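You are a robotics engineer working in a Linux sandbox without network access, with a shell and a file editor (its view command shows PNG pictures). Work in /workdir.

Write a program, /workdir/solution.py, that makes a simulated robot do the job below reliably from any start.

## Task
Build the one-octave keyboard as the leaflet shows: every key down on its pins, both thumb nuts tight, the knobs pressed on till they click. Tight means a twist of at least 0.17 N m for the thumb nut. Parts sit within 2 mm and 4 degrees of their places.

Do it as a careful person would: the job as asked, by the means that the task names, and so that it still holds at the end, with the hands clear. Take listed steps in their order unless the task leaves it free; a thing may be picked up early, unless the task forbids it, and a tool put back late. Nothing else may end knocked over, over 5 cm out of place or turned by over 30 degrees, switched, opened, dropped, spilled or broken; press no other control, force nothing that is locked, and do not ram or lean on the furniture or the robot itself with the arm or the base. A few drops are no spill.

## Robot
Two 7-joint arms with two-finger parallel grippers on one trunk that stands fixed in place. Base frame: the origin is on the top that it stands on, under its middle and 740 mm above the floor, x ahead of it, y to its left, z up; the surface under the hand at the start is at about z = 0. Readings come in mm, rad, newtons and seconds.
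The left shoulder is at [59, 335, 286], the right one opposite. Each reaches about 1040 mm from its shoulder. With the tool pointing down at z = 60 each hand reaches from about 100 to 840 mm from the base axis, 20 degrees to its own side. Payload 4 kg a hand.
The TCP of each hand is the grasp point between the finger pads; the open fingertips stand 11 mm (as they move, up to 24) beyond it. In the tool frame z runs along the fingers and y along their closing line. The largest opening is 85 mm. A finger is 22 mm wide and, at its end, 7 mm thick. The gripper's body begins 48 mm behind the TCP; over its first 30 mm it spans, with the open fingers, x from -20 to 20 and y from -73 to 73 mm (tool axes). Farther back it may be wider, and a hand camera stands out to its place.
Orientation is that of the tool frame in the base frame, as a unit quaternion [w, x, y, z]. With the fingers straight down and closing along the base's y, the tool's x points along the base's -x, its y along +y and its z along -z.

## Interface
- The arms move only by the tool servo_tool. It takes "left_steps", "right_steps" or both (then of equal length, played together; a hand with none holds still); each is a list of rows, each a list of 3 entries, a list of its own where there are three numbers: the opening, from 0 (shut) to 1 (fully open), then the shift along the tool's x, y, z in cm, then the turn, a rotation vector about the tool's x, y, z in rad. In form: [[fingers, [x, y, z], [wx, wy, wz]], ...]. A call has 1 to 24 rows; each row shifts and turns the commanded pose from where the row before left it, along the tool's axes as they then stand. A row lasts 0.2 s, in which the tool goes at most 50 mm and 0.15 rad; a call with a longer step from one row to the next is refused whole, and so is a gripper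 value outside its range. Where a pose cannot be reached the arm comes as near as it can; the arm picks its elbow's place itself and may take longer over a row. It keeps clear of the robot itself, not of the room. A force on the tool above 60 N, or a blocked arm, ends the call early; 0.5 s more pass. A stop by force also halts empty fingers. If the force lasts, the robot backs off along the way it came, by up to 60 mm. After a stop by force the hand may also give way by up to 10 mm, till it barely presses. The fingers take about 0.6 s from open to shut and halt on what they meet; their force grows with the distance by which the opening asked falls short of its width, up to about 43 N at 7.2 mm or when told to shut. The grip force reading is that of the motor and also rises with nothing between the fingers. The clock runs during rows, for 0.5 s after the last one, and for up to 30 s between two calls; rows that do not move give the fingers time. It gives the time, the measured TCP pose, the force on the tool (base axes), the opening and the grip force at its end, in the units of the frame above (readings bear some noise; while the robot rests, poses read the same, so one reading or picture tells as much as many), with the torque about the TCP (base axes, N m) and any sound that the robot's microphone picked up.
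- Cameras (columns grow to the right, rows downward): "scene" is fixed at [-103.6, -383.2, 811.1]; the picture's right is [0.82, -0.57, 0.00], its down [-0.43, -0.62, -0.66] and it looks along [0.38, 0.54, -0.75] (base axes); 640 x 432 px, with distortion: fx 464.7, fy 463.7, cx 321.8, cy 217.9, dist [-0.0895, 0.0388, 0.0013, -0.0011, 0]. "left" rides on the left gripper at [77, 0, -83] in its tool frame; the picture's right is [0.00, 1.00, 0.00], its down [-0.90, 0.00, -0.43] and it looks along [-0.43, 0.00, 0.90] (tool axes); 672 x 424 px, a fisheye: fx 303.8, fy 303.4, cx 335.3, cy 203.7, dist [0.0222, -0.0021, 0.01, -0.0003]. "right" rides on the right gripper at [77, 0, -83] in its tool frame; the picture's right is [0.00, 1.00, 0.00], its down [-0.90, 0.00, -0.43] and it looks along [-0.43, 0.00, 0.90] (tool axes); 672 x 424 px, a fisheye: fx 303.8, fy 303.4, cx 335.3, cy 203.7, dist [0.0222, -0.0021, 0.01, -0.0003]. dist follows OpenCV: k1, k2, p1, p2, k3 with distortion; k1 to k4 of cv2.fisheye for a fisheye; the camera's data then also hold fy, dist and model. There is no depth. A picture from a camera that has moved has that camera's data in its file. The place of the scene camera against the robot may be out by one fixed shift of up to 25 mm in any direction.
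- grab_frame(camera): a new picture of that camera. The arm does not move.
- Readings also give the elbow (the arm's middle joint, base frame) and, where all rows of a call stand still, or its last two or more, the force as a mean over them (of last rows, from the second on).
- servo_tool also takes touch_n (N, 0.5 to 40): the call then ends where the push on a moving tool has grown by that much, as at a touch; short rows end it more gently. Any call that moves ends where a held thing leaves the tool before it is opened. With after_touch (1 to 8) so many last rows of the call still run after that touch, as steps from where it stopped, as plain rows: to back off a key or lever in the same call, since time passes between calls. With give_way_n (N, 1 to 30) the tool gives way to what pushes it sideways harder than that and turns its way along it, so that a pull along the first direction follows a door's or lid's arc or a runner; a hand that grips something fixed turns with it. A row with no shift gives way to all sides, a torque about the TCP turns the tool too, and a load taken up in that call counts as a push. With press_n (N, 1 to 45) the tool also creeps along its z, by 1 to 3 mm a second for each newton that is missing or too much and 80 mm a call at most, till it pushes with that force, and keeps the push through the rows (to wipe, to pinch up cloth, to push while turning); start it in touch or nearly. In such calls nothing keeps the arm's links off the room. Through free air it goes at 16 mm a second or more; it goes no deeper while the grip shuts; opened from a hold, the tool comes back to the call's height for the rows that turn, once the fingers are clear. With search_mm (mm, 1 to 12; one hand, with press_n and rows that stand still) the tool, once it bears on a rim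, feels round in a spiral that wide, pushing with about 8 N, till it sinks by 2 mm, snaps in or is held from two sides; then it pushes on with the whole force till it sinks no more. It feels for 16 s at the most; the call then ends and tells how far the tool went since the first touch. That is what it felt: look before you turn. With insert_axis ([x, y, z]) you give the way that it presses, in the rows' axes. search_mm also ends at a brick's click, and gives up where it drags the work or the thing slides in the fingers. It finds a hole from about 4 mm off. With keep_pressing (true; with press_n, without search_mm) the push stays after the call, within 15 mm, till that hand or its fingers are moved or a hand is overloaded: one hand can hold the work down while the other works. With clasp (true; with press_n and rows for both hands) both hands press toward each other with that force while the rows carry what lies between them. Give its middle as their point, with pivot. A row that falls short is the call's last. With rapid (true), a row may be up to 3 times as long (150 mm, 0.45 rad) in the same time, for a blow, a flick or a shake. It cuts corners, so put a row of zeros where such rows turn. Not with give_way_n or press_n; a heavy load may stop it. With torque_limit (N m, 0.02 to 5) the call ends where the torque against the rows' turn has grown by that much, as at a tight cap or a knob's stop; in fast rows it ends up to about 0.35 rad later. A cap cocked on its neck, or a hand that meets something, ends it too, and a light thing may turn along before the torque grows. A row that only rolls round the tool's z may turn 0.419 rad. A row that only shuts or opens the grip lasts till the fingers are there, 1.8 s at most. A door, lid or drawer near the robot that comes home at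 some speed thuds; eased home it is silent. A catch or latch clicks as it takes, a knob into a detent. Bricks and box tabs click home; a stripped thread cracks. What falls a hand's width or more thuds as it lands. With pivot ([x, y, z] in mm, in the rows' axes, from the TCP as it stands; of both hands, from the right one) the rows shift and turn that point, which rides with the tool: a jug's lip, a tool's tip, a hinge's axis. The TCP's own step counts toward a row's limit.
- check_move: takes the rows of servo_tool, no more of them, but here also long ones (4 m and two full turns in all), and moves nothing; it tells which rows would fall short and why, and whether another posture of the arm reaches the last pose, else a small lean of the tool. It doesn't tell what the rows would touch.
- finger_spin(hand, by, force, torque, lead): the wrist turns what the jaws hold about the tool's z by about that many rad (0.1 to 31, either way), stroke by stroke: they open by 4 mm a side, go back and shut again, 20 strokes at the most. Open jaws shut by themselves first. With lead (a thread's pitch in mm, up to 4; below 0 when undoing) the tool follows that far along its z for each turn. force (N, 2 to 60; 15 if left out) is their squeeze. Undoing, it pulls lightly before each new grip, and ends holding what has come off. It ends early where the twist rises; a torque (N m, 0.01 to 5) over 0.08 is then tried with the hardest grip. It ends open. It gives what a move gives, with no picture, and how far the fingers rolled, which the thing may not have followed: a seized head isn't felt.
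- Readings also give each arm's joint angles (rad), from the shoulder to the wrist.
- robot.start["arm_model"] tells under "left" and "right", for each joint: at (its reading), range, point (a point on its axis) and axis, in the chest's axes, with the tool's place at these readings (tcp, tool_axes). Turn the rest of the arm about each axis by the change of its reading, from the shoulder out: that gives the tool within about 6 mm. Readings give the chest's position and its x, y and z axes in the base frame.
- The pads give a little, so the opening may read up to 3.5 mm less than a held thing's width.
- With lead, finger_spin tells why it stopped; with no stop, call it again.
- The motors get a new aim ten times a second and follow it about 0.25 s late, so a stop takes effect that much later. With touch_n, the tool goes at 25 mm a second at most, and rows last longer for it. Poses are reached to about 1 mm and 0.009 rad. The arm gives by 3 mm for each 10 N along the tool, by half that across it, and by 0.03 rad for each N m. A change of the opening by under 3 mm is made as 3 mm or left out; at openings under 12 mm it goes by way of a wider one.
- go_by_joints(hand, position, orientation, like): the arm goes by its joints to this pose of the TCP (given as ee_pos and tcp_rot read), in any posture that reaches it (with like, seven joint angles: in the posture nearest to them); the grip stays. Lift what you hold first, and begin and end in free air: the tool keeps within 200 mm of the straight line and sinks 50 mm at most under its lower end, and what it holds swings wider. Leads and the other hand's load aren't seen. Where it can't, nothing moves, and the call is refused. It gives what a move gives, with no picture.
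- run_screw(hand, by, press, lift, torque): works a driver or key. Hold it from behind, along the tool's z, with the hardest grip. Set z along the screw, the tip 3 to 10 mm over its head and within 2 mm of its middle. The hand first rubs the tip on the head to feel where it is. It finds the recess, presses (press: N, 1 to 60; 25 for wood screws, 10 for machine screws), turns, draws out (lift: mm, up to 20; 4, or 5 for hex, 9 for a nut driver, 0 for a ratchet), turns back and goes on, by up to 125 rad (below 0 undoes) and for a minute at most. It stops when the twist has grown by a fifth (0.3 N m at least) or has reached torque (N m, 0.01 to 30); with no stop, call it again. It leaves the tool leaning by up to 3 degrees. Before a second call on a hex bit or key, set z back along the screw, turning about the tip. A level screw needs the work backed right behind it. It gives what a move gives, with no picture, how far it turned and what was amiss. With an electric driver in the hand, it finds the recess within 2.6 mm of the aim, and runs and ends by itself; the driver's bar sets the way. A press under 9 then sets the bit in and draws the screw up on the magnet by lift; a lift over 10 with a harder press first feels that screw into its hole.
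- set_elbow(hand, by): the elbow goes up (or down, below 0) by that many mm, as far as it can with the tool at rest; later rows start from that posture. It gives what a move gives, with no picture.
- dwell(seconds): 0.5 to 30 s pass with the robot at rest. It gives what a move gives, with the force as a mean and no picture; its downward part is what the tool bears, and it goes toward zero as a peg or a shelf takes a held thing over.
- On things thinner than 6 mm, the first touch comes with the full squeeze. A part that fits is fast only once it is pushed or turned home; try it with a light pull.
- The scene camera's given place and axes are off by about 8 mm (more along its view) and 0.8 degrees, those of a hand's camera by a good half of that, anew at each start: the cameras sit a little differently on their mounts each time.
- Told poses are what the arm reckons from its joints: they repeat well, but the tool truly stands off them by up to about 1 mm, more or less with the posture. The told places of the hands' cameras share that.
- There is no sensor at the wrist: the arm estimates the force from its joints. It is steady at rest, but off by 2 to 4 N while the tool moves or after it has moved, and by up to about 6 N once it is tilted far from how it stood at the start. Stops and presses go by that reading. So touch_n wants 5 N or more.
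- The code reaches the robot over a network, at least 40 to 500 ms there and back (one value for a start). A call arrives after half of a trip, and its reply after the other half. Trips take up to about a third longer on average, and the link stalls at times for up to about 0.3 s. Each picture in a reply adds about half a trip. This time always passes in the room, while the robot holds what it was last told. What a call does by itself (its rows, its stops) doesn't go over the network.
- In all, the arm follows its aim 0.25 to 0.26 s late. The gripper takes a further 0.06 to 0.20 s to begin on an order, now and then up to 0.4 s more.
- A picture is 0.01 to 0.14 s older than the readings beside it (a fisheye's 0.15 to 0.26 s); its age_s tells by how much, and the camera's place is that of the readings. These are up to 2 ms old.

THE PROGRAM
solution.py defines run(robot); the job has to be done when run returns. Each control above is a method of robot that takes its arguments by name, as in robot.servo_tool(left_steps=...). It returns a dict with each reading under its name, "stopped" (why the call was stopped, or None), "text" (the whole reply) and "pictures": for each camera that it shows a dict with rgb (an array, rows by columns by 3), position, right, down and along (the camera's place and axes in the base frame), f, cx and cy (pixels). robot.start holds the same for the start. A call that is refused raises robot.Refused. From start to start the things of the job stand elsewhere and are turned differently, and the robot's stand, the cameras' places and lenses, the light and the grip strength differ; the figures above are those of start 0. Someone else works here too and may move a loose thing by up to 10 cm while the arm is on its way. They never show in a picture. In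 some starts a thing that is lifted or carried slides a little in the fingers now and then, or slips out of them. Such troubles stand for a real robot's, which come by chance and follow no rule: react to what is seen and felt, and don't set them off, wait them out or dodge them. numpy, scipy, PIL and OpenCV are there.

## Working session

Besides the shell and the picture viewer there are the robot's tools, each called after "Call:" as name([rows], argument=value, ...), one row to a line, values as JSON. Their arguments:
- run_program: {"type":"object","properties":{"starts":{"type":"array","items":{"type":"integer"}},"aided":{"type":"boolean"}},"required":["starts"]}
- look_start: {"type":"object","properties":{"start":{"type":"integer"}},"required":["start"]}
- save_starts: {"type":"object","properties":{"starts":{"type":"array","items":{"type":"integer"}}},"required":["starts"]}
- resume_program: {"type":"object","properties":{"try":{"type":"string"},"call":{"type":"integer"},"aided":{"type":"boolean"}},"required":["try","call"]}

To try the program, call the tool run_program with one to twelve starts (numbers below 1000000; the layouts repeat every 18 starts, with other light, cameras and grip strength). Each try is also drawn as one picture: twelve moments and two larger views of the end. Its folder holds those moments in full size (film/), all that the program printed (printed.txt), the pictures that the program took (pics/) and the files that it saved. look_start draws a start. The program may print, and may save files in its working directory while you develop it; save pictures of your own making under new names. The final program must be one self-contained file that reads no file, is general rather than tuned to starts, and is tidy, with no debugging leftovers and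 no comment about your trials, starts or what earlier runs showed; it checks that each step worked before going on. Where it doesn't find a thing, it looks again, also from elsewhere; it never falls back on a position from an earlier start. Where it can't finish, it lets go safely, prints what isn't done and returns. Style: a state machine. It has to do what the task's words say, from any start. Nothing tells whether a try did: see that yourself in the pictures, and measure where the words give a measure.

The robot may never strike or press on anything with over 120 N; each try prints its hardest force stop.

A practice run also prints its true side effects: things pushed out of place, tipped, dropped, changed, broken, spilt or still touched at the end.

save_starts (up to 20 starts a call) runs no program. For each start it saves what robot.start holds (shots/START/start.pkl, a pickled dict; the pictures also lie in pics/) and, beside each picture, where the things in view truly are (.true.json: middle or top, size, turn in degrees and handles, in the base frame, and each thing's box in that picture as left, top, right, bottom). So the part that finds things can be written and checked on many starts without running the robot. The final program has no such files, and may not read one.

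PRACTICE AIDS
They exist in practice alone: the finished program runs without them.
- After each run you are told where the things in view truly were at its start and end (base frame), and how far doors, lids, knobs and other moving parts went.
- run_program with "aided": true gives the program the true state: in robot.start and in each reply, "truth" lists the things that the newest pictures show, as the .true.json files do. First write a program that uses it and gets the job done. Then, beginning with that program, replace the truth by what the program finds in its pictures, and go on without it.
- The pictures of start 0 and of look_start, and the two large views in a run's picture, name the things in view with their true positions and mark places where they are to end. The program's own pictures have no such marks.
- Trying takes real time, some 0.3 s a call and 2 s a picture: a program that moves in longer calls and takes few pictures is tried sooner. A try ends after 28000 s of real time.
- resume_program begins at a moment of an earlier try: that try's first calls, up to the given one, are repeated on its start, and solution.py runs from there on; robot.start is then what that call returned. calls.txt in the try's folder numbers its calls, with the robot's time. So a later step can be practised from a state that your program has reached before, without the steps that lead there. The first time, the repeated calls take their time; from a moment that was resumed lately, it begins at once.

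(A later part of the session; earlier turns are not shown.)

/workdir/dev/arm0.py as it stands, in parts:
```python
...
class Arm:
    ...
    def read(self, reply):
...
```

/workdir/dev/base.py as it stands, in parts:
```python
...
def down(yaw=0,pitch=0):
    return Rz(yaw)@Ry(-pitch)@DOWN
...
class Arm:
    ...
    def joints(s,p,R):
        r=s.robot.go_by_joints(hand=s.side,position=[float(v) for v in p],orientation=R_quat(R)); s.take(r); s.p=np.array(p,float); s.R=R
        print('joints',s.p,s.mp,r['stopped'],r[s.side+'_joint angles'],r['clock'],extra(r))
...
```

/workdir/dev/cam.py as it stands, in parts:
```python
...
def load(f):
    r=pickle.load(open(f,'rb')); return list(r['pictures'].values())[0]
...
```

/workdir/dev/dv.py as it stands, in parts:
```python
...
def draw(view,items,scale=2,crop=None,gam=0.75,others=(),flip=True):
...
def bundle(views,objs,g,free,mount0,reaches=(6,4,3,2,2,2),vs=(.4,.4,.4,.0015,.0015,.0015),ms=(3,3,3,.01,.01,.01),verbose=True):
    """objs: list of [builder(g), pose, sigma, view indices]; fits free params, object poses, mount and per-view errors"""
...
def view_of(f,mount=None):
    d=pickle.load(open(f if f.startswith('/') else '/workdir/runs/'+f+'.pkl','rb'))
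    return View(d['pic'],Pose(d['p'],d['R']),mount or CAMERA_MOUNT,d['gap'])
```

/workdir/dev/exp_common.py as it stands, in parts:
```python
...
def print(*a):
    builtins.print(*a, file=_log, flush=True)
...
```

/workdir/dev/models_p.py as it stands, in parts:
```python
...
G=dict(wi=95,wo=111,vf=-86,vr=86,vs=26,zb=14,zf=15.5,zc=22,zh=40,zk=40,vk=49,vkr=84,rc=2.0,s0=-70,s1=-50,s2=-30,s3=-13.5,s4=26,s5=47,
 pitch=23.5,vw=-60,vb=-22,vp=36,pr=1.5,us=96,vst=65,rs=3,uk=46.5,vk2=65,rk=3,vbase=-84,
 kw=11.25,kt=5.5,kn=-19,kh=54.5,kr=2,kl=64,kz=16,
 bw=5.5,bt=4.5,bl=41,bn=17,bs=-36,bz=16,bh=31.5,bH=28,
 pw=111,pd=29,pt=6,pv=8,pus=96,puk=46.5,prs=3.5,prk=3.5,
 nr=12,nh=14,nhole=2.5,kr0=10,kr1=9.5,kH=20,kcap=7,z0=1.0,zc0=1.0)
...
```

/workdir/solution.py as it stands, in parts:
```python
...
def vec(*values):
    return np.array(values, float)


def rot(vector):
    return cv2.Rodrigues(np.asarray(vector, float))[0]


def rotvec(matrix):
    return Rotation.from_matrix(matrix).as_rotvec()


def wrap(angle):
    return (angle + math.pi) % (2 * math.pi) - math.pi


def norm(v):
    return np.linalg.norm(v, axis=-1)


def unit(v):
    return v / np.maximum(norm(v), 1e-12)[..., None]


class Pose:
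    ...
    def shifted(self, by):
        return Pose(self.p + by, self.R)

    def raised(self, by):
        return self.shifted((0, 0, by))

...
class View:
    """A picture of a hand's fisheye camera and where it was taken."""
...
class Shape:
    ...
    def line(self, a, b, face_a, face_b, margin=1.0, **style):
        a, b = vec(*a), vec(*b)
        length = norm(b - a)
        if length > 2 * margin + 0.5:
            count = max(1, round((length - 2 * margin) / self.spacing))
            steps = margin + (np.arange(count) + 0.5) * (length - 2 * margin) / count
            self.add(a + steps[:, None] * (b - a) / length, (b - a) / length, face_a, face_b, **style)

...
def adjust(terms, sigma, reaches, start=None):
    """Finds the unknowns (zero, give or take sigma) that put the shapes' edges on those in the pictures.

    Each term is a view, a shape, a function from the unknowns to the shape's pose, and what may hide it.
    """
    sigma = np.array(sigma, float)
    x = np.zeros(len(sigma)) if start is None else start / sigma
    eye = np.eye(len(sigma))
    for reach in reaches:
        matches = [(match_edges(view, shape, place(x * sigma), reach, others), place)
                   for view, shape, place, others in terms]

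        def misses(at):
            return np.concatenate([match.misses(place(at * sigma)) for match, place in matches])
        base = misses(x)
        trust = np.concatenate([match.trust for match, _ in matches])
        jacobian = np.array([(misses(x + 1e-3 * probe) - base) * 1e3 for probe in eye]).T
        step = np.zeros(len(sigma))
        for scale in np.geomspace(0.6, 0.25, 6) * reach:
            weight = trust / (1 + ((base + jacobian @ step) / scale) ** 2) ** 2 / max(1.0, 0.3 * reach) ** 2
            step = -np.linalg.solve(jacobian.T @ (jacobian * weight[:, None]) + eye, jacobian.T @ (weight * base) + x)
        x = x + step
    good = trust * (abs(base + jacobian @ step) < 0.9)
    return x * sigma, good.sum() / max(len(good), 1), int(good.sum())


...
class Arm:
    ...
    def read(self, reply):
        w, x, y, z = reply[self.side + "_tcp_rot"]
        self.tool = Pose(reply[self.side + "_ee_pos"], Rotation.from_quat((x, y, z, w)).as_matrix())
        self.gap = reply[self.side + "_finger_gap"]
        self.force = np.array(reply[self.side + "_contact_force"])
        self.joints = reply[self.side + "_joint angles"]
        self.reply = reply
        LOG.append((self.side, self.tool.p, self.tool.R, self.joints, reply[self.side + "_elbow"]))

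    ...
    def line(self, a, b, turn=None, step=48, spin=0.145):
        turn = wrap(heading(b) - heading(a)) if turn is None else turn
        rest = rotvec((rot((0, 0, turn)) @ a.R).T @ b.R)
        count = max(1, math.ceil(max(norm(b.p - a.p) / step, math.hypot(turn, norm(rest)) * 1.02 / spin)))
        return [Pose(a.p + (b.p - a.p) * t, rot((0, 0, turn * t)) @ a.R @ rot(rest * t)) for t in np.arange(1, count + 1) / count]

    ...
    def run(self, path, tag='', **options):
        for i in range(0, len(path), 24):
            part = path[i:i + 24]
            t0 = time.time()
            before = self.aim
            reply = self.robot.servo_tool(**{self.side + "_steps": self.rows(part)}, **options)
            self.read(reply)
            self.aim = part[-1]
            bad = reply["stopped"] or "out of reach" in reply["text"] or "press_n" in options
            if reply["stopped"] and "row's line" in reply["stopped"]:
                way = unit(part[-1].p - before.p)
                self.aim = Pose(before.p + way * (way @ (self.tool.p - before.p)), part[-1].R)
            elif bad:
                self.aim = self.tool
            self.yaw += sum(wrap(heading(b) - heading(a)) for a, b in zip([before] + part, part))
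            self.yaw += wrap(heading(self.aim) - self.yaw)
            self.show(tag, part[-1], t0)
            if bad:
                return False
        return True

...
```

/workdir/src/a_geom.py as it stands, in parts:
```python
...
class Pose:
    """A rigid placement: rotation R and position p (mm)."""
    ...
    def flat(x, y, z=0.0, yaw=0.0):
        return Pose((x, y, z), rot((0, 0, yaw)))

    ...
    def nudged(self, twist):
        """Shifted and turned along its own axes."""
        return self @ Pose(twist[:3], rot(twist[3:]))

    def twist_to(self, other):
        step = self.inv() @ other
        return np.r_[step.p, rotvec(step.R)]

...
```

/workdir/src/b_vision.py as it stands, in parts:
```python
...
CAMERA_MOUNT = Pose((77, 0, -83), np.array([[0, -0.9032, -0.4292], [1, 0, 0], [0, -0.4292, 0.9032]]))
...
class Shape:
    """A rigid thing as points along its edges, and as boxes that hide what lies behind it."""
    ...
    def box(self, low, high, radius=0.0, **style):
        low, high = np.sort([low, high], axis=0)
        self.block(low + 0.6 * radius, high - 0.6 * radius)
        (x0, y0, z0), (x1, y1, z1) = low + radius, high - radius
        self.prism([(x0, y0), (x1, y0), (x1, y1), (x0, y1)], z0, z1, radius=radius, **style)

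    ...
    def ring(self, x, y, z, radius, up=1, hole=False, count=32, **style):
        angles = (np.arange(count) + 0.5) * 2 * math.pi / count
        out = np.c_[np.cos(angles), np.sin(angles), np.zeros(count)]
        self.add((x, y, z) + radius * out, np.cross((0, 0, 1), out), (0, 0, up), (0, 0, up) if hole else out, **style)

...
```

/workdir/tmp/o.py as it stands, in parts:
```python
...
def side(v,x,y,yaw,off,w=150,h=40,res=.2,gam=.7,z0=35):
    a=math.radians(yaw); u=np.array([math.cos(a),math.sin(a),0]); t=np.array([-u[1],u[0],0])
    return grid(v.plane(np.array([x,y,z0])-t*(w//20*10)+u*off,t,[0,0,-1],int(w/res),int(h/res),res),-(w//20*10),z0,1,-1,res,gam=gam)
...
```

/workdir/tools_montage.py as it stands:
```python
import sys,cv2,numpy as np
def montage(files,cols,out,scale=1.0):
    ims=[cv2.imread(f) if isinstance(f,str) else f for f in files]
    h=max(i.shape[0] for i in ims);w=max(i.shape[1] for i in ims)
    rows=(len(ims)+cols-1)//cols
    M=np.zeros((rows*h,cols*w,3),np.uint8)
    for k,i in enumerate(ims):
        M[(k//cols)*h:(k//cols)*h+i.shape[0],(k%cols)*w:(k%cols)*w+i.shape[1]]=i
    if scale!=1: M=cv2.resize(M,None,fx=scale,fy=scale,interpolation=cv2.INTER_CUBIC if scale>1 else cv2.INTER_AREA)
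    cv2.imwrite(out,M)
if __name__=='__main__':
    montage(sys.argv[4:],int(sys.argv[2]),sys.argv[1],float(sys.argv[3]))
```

View /workdir/tmp/a.png

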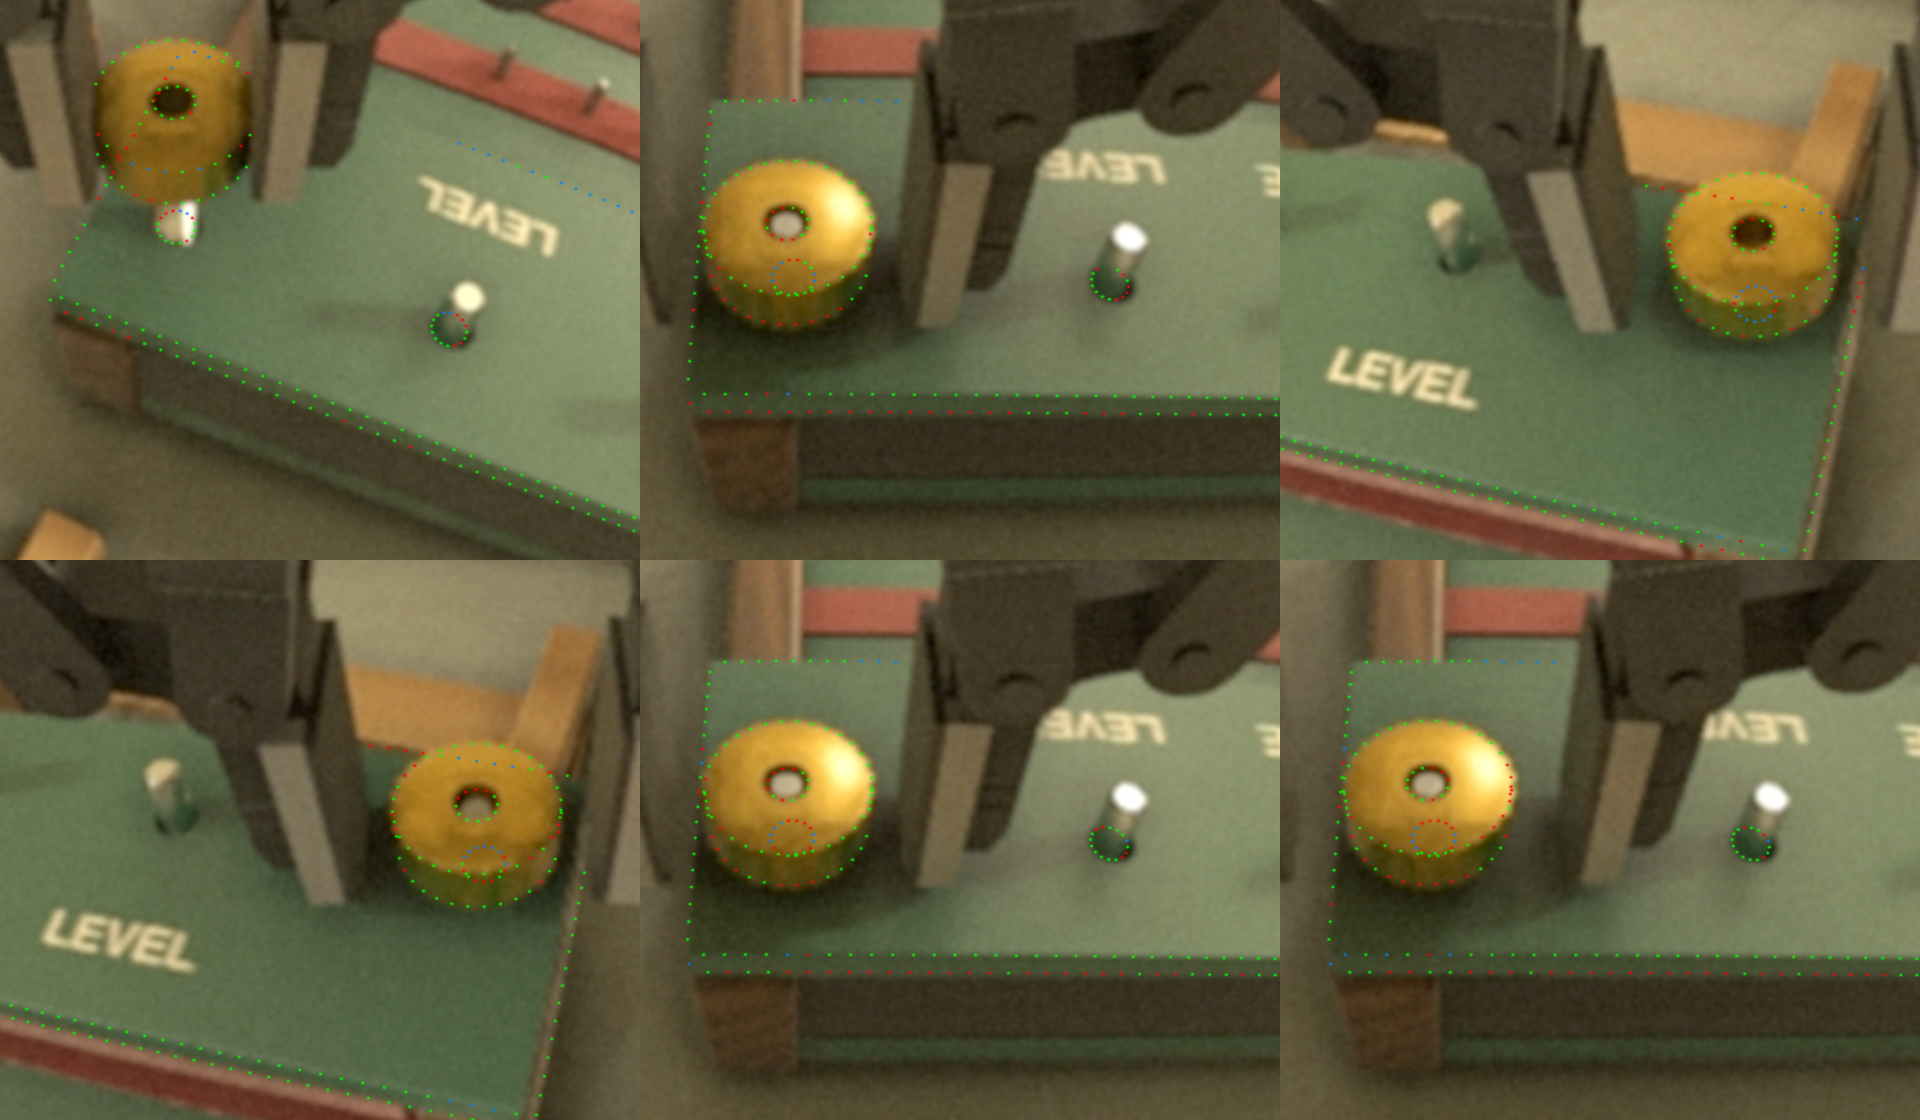

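```bash
cd /workdir; df -h . | tail -1; cat > tmp/t.py <<'E'
exec(open('dev/dv.py').read()); exec(open('dev/models_p.py').read())
def pshape(g):
    s=Shape(3.0); s.box((-g['pw'],-g['pd'],g['pb']),(g['pw'],g['pd2'],6))
    for u in(-g['pus'],g['pus']): s.ring(u,9,6,g['prs'],hole=True,count=16)
    for u in(-g['puk'],0,g['puk']): s.ring(u,9,6,g['prk'],hole=True,count=16)
    return s
G.update(pb=0,pd2=29)
M=pickle.load(open('tmp/mounts0.pkl','rb'))
ims=[]
for s in 'lr':
    m=CAMERA_MOUNT.nudged(M[s]); V=[view_of('004_start0/%s%s'%(s,n),m) for n in ('c0','c1','c2','s2')]
    g,poses,_=bundle(V,[[pshape,Pose.flat(467.4,55,17,math.radians(-93.7)),[1,1,1,.003,.003,.01],range(4)],[case_shape,Pose.flat(330,80,0,-math.pi/2),[1,1,.3,.001,.001,.005],range(4)]],G,'pw pd pd2 pb pus puk prs prk'.split(),m,reaches=(3,3,2,2),ms=[.2]*3+[1e-3]*3)
R='007_start18/'
m=CAMERA_MOUNT.nudged(pickle.load(open('runs/'+R+'mount_r.pkl','rb')))
V=[view_of(R+n,m) for n in ('rc0','rc1','rc2','panel_pick')]
g,poses,_=bundle(V,[[pshape,Pose.flat(467.4,55,17,math.radians(-93.7)),[1,1,1,.003,.003,.01],range(4)],[case_shape,Pose.flat(330,80,0,-math.pi/2),[1,1,.3,.001,.001,.005],range(4)]],G,'pw pd pd2 pb pus puk prs prk'.split(),m,reaches=(3,3,2,2),ms=[.2]*3+[1e-3]*3)
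V=[view_of(R+n,m) for n in ('panel_after','nut0_hover0','nut0_spun0','nut0_spun3')]
g,poses,_=bundle(V,[[pshape,Pose.flat(385,80,41,-math.pi/2),[1,1,1,.01,.005,.01],range(4)],[case_shape,Pose.flat(330,80,0,-math.pi/2),[1,1,.3,.001,.001,.005],range(4)]],G,'pw pd pd2 pb'.split(),m,reaches=(4,3,3,2,2),ms=[.2]*3+[1e-3]*3)
print(poses[1].twist_to(poses[0]))
montage([draw(v,[(pshape(g),poses[0])],scale=2,crop=(poses[0]((40,0,0)),900,600)) for v in V],2,'tmp/a.png')
E
python3 tmp/t.py
```

```text
/dev/vda        252G  1.8G   80G   3% /
n 4064 med 0.1931678315266017
pw=111.07(0.23), pd=29.21(0.17), pd2=28.92(0.18), pb=-0.00(0.19), pus=96.10(0.25), puk=45.98(0.27), prs=3.23(0.13), prk=3.24(0.13)
mount [ 0.074  0.066  0.066 -0.07  -0.23  -0.106] view rms [0.175 0.128 0.179 0.401 0.625 0.679]
[467.626  54.933  16.839] -93.73 0.03 | [329.784  80.292   0.112] -89.99 0.03 | 
n 4101 med 0.25498342763067144
pw=110.98(0.25), pd=29.42(0.19), pd2=28.89(0.19), pb=0.57(0.20), pus=96.26(0.30), puk=46.07(0.19), prs=2.86(0.20), prk=3.06(0.11)
mount [ 0.076 -0.021  0.026  0.316 -0.108 -0.241] view rms [0.056 0.073 0.172 0.489 0.642 0.894]
[468.387  54.637  16.916] -93.73 0.03 | [330.376  79.862   0.065] -89.98 0.04 | 
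n 3832 med 0.24142685054660404
pw=110.78(0.22), pd=29.29(0.13), pd2=28.96(0.12), pb=0.57(0.19), pus=96.26(0.28), puk=46.06(0.13), prs=2.87(0.18), prk=3.12(0.07)
mount [ 0.079  0.045  0.028  0.276 -0.521 -0.206] view rms [0.049 0.05  0.159 0.356 0.749 0.516]
[467.578  54.964  17.017] -93.67 0.04 | [329.834  80.105   0.012] -89.97 0.02 | 
n 2612 med 0.32100290732828873
pw=111.14(0.15), pd=29.12(0.13), pd2=29.21(0.12), pb=-0.29(0.19)
mount [ 0.15  -0.055 -0.011  0.67  -0.123 -0.262] view rms [0.138 0.05  0.211 0.605 0.216 0.141]
[384.564  80.256  41.177] -90.09 0.27 | [329.418  79.901   0.012] -89.94 0.02 | 
[-0.309 55.158 41.15   0.004  0.002 -0.003]
```

View /workdir/tmp/a.png

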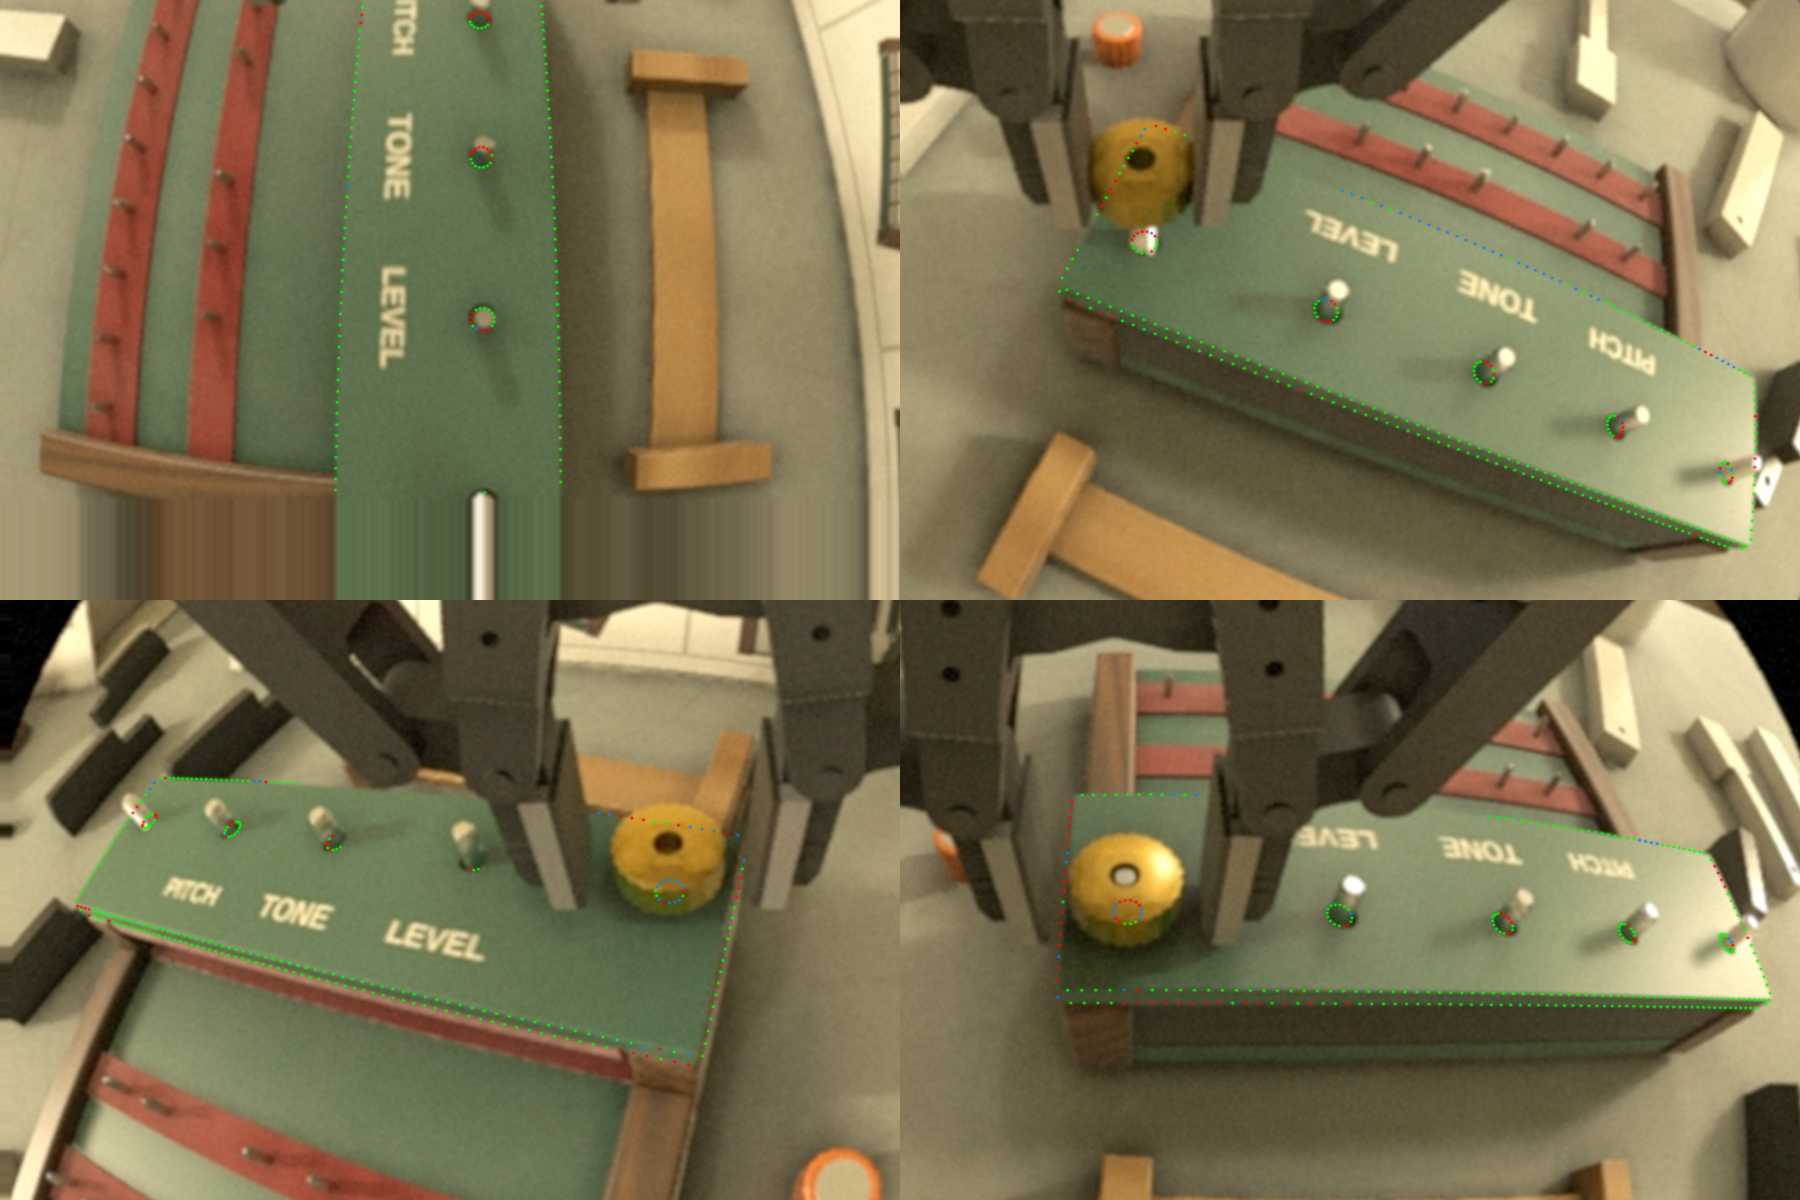

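```bash
cd /workdir; cat > src/e_arm.py <<'E'


# ---------------------------------------------------------------- arms

FINGERS_DOWN = np.diag([-1.0, 1.0, -1.0])
FULL_OPENING = 85.0
WRIST_LENGTH = 309.5
NEAREST, FARTHEST = 250.0, 725.0    # how near and far from its shoulder a wrist can be


def hand_pose(x, y, z, yaw=0.0, pitch=0.0):
    """Fingers down with the camera looking toward yaw; pitch swings the fingers that way."""
    return Pose((x, y, z), rot((0, 0, yaw)) @ rot((0, -pitch, 0)) @ FINGERS_DOWN)


def heading(tool):
    return math.atan2(-tool.R[0, 1], tool.R[1, 1])


def lean(tool):
    return rotvec(rot((0, 0, -heading(tool))) @ tool.R @ FINGERS_DOWN)


def efforts(path):
    """How many rows each step of a path needs."""
    steps = np.array([a.twist_to(b) for a, b in zip(path, path[1:])])
    return np.maximum(norm(steps[:, :3]) / 45, norm(steps[:, 3:]) / 0.138)


class Arm:
    """One arm with its gripper and camera. Every move is reckoned from the measured pose."""

    def __init__(self, robot, side):
        self.robot, self.side = robot, side
        self.sign = 1 if side == "left" else -1
        self.shoulder = vec(60, 330 * self.sign, 286)
        self.mount = CAMERA_MOUNT
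        self.opening = FULL_OPENING
        self.sounds = ""
        self.read(robot.start)

    def read(self, reply):
        w, x, y, z = reply[self.side + "_tcp_rot"]
        self.tool = Pose(reply[self.side + "_ee_pos"], Rotation.from_quat((x, y, z, w)).as_matrix())
        self.gap = reply[self.side + "_finger_gap"]
        self.force = np.array(reply[self.side + "_contact_force"])
        self.joints = reply[self.side + "_joint angles"]
        self.sounds += " ".join(line for line in reply["text"].split("\n") if line.startswith("heard"))

    def polar(self, point):
        x, y = point[:2] - self.shoulder[:2]
        return math.hypot(x, y), math.atan2(y, x)

    def span(self, tool):
        return norm(tool((0, 0, -WRIST_LENGTH)) - self.shoulder)

    def swing(self, tool, near=2.9):
        """How far the wrist is wound from looking straight away from the shoulder; it can go about one turn."""
        return near + wrap(self.sign * (heading(tool) - self.polar(tool.p)[1]) - near)

    def winding(self):
        return self.swing(self.tool, math.pi - 0.15 - self.joints[6] - self.joints[4] * math.cos(self.joints[5]))

    def within_reach(self, tool, nearest=NEAREST + 6, farthest=FARTHEST - 6):
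        """The pose, shifted away from the shoulder or toward it as far as the arm needs."""
        out = unit(np.r_[tool.p[:2] - self.shoulder[:2], 0])
        wrist = tool((0, 0, -WRIST_LENGTH)) - self.shoulder
        span = min(max(norm(wrist), nearest), farthest)
        along = wrist @ out
        if span == norm(wrist) or along ** 2 + span ** 2 < wrist @ wrist:
            return tool
        return tool.shifted(out * (math.sqrt(along ** 2 + span ** 2 - wrist @ wrist) - along))

    def leg(self, start, goal, swing, goal_swing):
        """Poses a row apart along the straight way, bent where it would pass too near the shoulder."""
        (r0, a0), (r1, a1) = self.polar(start.p), self.polar(goal.p)
        leans, spans = (lean(start), lean(goal)), (self.span(start), self.span(goal))
        arc = max(min(abs(a1 - a0), 3.0), 1e-6)

        def at(t):
            inverse = (math.sin((1 - t) * arc) / r0 + math.sin(t * arc) / r1) / math.sin(arc)
            radius, azimuth = max(1 / inverse, min(r0, r1, 200) - 1), a0 + (a1 - a0) * t
            yaw = azimuth + self.sign * (swing + (goal_swing - swing) * t)
            place = self.shoulder[:2] + radius * vec(math.cos(azimuth), math.sin(azimuth))
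            pose = Pose((*place, start.p[2] + (goal.p[2] - start.p[2]) * t),
                        rot((0, 0, yaw)) @ rot(leans[0] + (leans[1] - leans[0]) * t) @ FINGERS_DOWN)
            return self.within_reach(pose, min(NEAREST + 6, *spans) - 0.5, max(FARTHEST - 6, *spans) + 0.5)
        times = np.linspace(0, 1, 5 + int(norm(goal.p - start.p) / 15 + abs(goal_swing - swing) * 10))
        effort = np.r_[0, np.cumsum(efforts([at(t) for t in times]) + 1e-6)]
        marks = np.linspace(0, effort[-1], math.ceil(effort[-1]) + 1)[1:-1]
        return [at(t) for t in np.interp(marks, effort, times)] + [goal]

    def route(self, start, goal, swing, goal_swing, height):
        """Up to the height, across, and down."""
        lifted = [self.within_reach(pose.raised(height - pose.p[2])) if pose.p[2] < height - 3 else pose
                  for pose in (start, goal)]
        stops = [start, *lifted, goal]
        swings = [self.swing(pose, near) for pose, near in zip(stops, (swing, swing, goal_swing, goal_swing))]
        return [pose for i in range(3) if stops[i] is not stops[i + 1]
                for pose in self.leg(stops[i], stops[i + 1], swings[i], swings[i + 1])]

    def rows(self, path):
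        steps = [a.twist_to(b) for a, b in zip([self.tool] + path, path)]
        return [[self.opening / FULL_OPENING, (step[:3] / 10).tolist(), step[3:].tolist()] for step in steps]

    def can_follow(self, path):
        """Asks the robot whether the whole path is in reach."""
        path = [self.tool] + path
        while len(path) > 25:
            bends = [norm(a.p + c.p - 2 * b.p) + norm(a.p - c.p) / 8 + 30 * norm(a.twist_to(c)[3:])
                     for a, b, c in zip(path, path[1:], path[2:])]
            del path[1 + int(np.argmin(bends))]
        try:
            return "short" not in self.robot.check_move(**{self.side + "_steps": self.rows(path[1:])})["text"]
        except self.robot.Refused:
            return False

    def follow(self, path, rest=0, **options):
        """True if the path was run to its end."""
        fine = []
        for start, goal in zip([self.tool] + path, path):
            step = start.twist_to(goal)
            count = math.ceil(max(norm(step[:3]) / 49.5, norm(step[3:]) / 0.149, 1e-9))
            fine += [start.nudged(step * k / count) for k in range(1, count + 1)]
        rows = self.rows(fine + fine[-1:] * rest)
        for first in range(0, len(rows), 24):
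            reply = self.robot.servo_tool(**{self.side + "_steps": rows[first:first + 24]}, **options)
            self.read(reply)
            if reply["stopped"] or "out of reach" in reply["text"]:
                return False
        return True

    def move(self, goal, rest=1, **options):
        """A short, straight move."""
        return self.follow([goal], rest, **options)

    def set_opening(self, opening):
        self.opening = min(max(float(opening), 0.0), FULL_OPENING)
        self.move(self.tool, rest=0)

    def look(self):
        picture = self.robot.grab_frame(camera=self.side)["pictures"][self.side]
        return View(picture, self.tool, self.mount, self.gap)

    def facing(self, radius, azimuth, z, swing, pitch=0.0):
        """A pose given from the shoulder; the azimuth counts toward the arm's own side."""
        x, y = self.shoulder[:2] + radius * vec(math.cos(azimuth), math.sin(self.sign * azimuth))
        return hand_pose(x, y, z, self.sign * (azimuth + swing), pitch)
E
cat > dev/devlog.py <<'E'


# ---- dev only: logging
import builtins, pickle, time
_log = open('log.txt', 'w')
np.set_printoptions(precision=2, suppress=True, linewidth=200)
def log(*a):
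    builtins.print(*a, file=_log, flush=True)
def desc(p): return '%s yaw %.2f rv %s' % (p.p, math.degrees(p.yaw), np.round((p.R.T @ Z)[:2] * 1e3))
def tw(a, b): return a.twist_to(b) * [1, 1, 1, 1e3, 1e3, 1e3]
def extra(r):
    return [l[:230] for l in r['text'].split('\n') if not l.startswith(('left_', 'right_', 'chest', 'clock', 'truth', 'left joints allow', 'right joints allow'))]
_N = dict(views=0, calls=0)
class _Spy:
    def __init__(self, robot): self._r = robot; self.start = robot.start; self.Refused = robot.Refused
    def __getattr__(self, name):
        f = getattr(self._r, name)
        def call(**k):
            _N['calls'] += 1
            try: r = f(**k)
            except self.Refused as e:
                log('#%d' % _N['calls'], name, 'REFUSED', str(e)[:300]); raise
            if name == 'check_move':
                if 'short' in r['text']: log('#%d' % _N['calls'], 'check', r['text'][:260])
            elif name != 'grab_frame':
                s = k.get('hand') or ('left' if 'left_steps' in k else 'right')
                o = {a: b for a, b in k.items() if not a.endswith('_steps') and a != 'hand'}
                log('#%d' % _N['calls'], s[0], name if name != 'servo_tool' else '%d rows' % len(k[s + '_steps']), o or '', 't=%.1f' % r['clock'], r[s + '_ee_pos'], 'F', r[s + '_contact_force'], 'gap %.1f/%.0f' % (r[s + '_finger_gap'], r[s + '_grip_force']), 'J', np.round(r[s + '_joint angles'], 1), extra(r) or '')
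            return r
        return call
_look = Arm.look
def _saving_look(self):
    pic = self.robot.grab_frame(camera=self.side)["pictures"][self.side]
    name = 'v%03d' % _N['views']; _N['views'] += 1
    pickle.dump(dict(pic=pic, p=self.tool.p, R=self.tool.R, gap=self.gap, side=self.side, mount=CAMERA_MOUNT.twist_to(self.mount)), open(name + '.pkl', 'wb'))
    log('#%d' % _N['calls'], 'look', name)
    return View(pic, self.tool, self.mount, self.gap)
Arm.look = _saving_look
_run = run
def run(robot):
    _run(_Spy(robot))
E
cat > dev/survey4.py <<'E'


def travel(a, goal, height, rest=2):
    s = a.swing(goal)
    for gs in (s, s + 2 * math.pi if s < 2.9 else s - 2 * math.pi):
        path = a.route(a.tool, goal, a.winding(), gs, height)
        if a.can_follow(path):
            return a.follow(path, rest)
    log('no way to', goal.p)
    return False

def run(robot):
    arms = [Arm(robot, s) for s in ('left', 'right')]
    case = [t for t in robot.start['truth'] if t['name'] == 'keyboard case']
    pickle.dump(robot.start['truth'], open('truth.pkl', 'wb'))
    travel(arms[1], arms[1].facing(340, 1.2, 300, 0.6), 300, 0)
    for a in arms:
        stops = [(290, -1.15, 0.5), (470, -0.75, 0.6), (400, -0.15, 0.5), (420, 0.45, 0.4), (300, 1.0, 0.4)]
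        if a.sign < 0: stops = stops[::-1]
        for r, az, sw in stops:
            if travel(a, a.facing(r, az, 300, sw, -0.25), 300): a.look()
        if case:
            c = vec(*case[0]['centre'])
            az = a.polar(c)[1]
            for sw, h in ((1.0, 230), (2.6, 200), (4.2, 230)):
                yaw = az + a.sign * sw
                goal = a.within_reach(hand_pose(c[0] + 37 * math.cos(yaw), c[1] + 37 * math.sin(yaw), h - 83, yaw))
                if travel(a, goal, 200 if norm(goal.p - a.tool.p) > 150 else 0): a.look()
        if a.sign > 0: travel(a, a.facing(340, 1.2, 300, 2.9), 300, 0)
E
cat src/*.py dev/survey4.py dev/devlog.py > solution.py; python3 - <<'E'
import pickle,solution as S,time,numpy as np
class R: start=pickle.load(open('shots/0/start.pkl','rb'))
a=S.Arm(R,'left'); print(a.winding())
t=time.time(); p=a.route(a.tool,S.hand_pose(54,141,40,2.0),a.winding(),4.0,200); print(time.time()-t,len(p),S.efforts([a.tool]+p).max())
p=a.route(a.facing(340,1.2,300,2.9),S.hand_pose(159,400,40,2.0,.6),2.9,1.4,200); print(len(p),S.efforts(p).max()); print([(np.round(q.p),round(a.span(q))) for q in p[::3]])
E
rm -f log.txt
```

```text
0.36820344819594003
0.015661954879760742 19 0.9901293530131666
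20 0.9890917637260359
[(array([179., 606., 294.]), 445), (array([171., 526., 275.]), 396), (array([167., 477., 256.]), 361), (array([163., 444., 238.]), 327), (array([161., 419., 219.]), 292), (array([159., 400., 200.]), 257), (array([159., 400.,  80.]), 200)]
```

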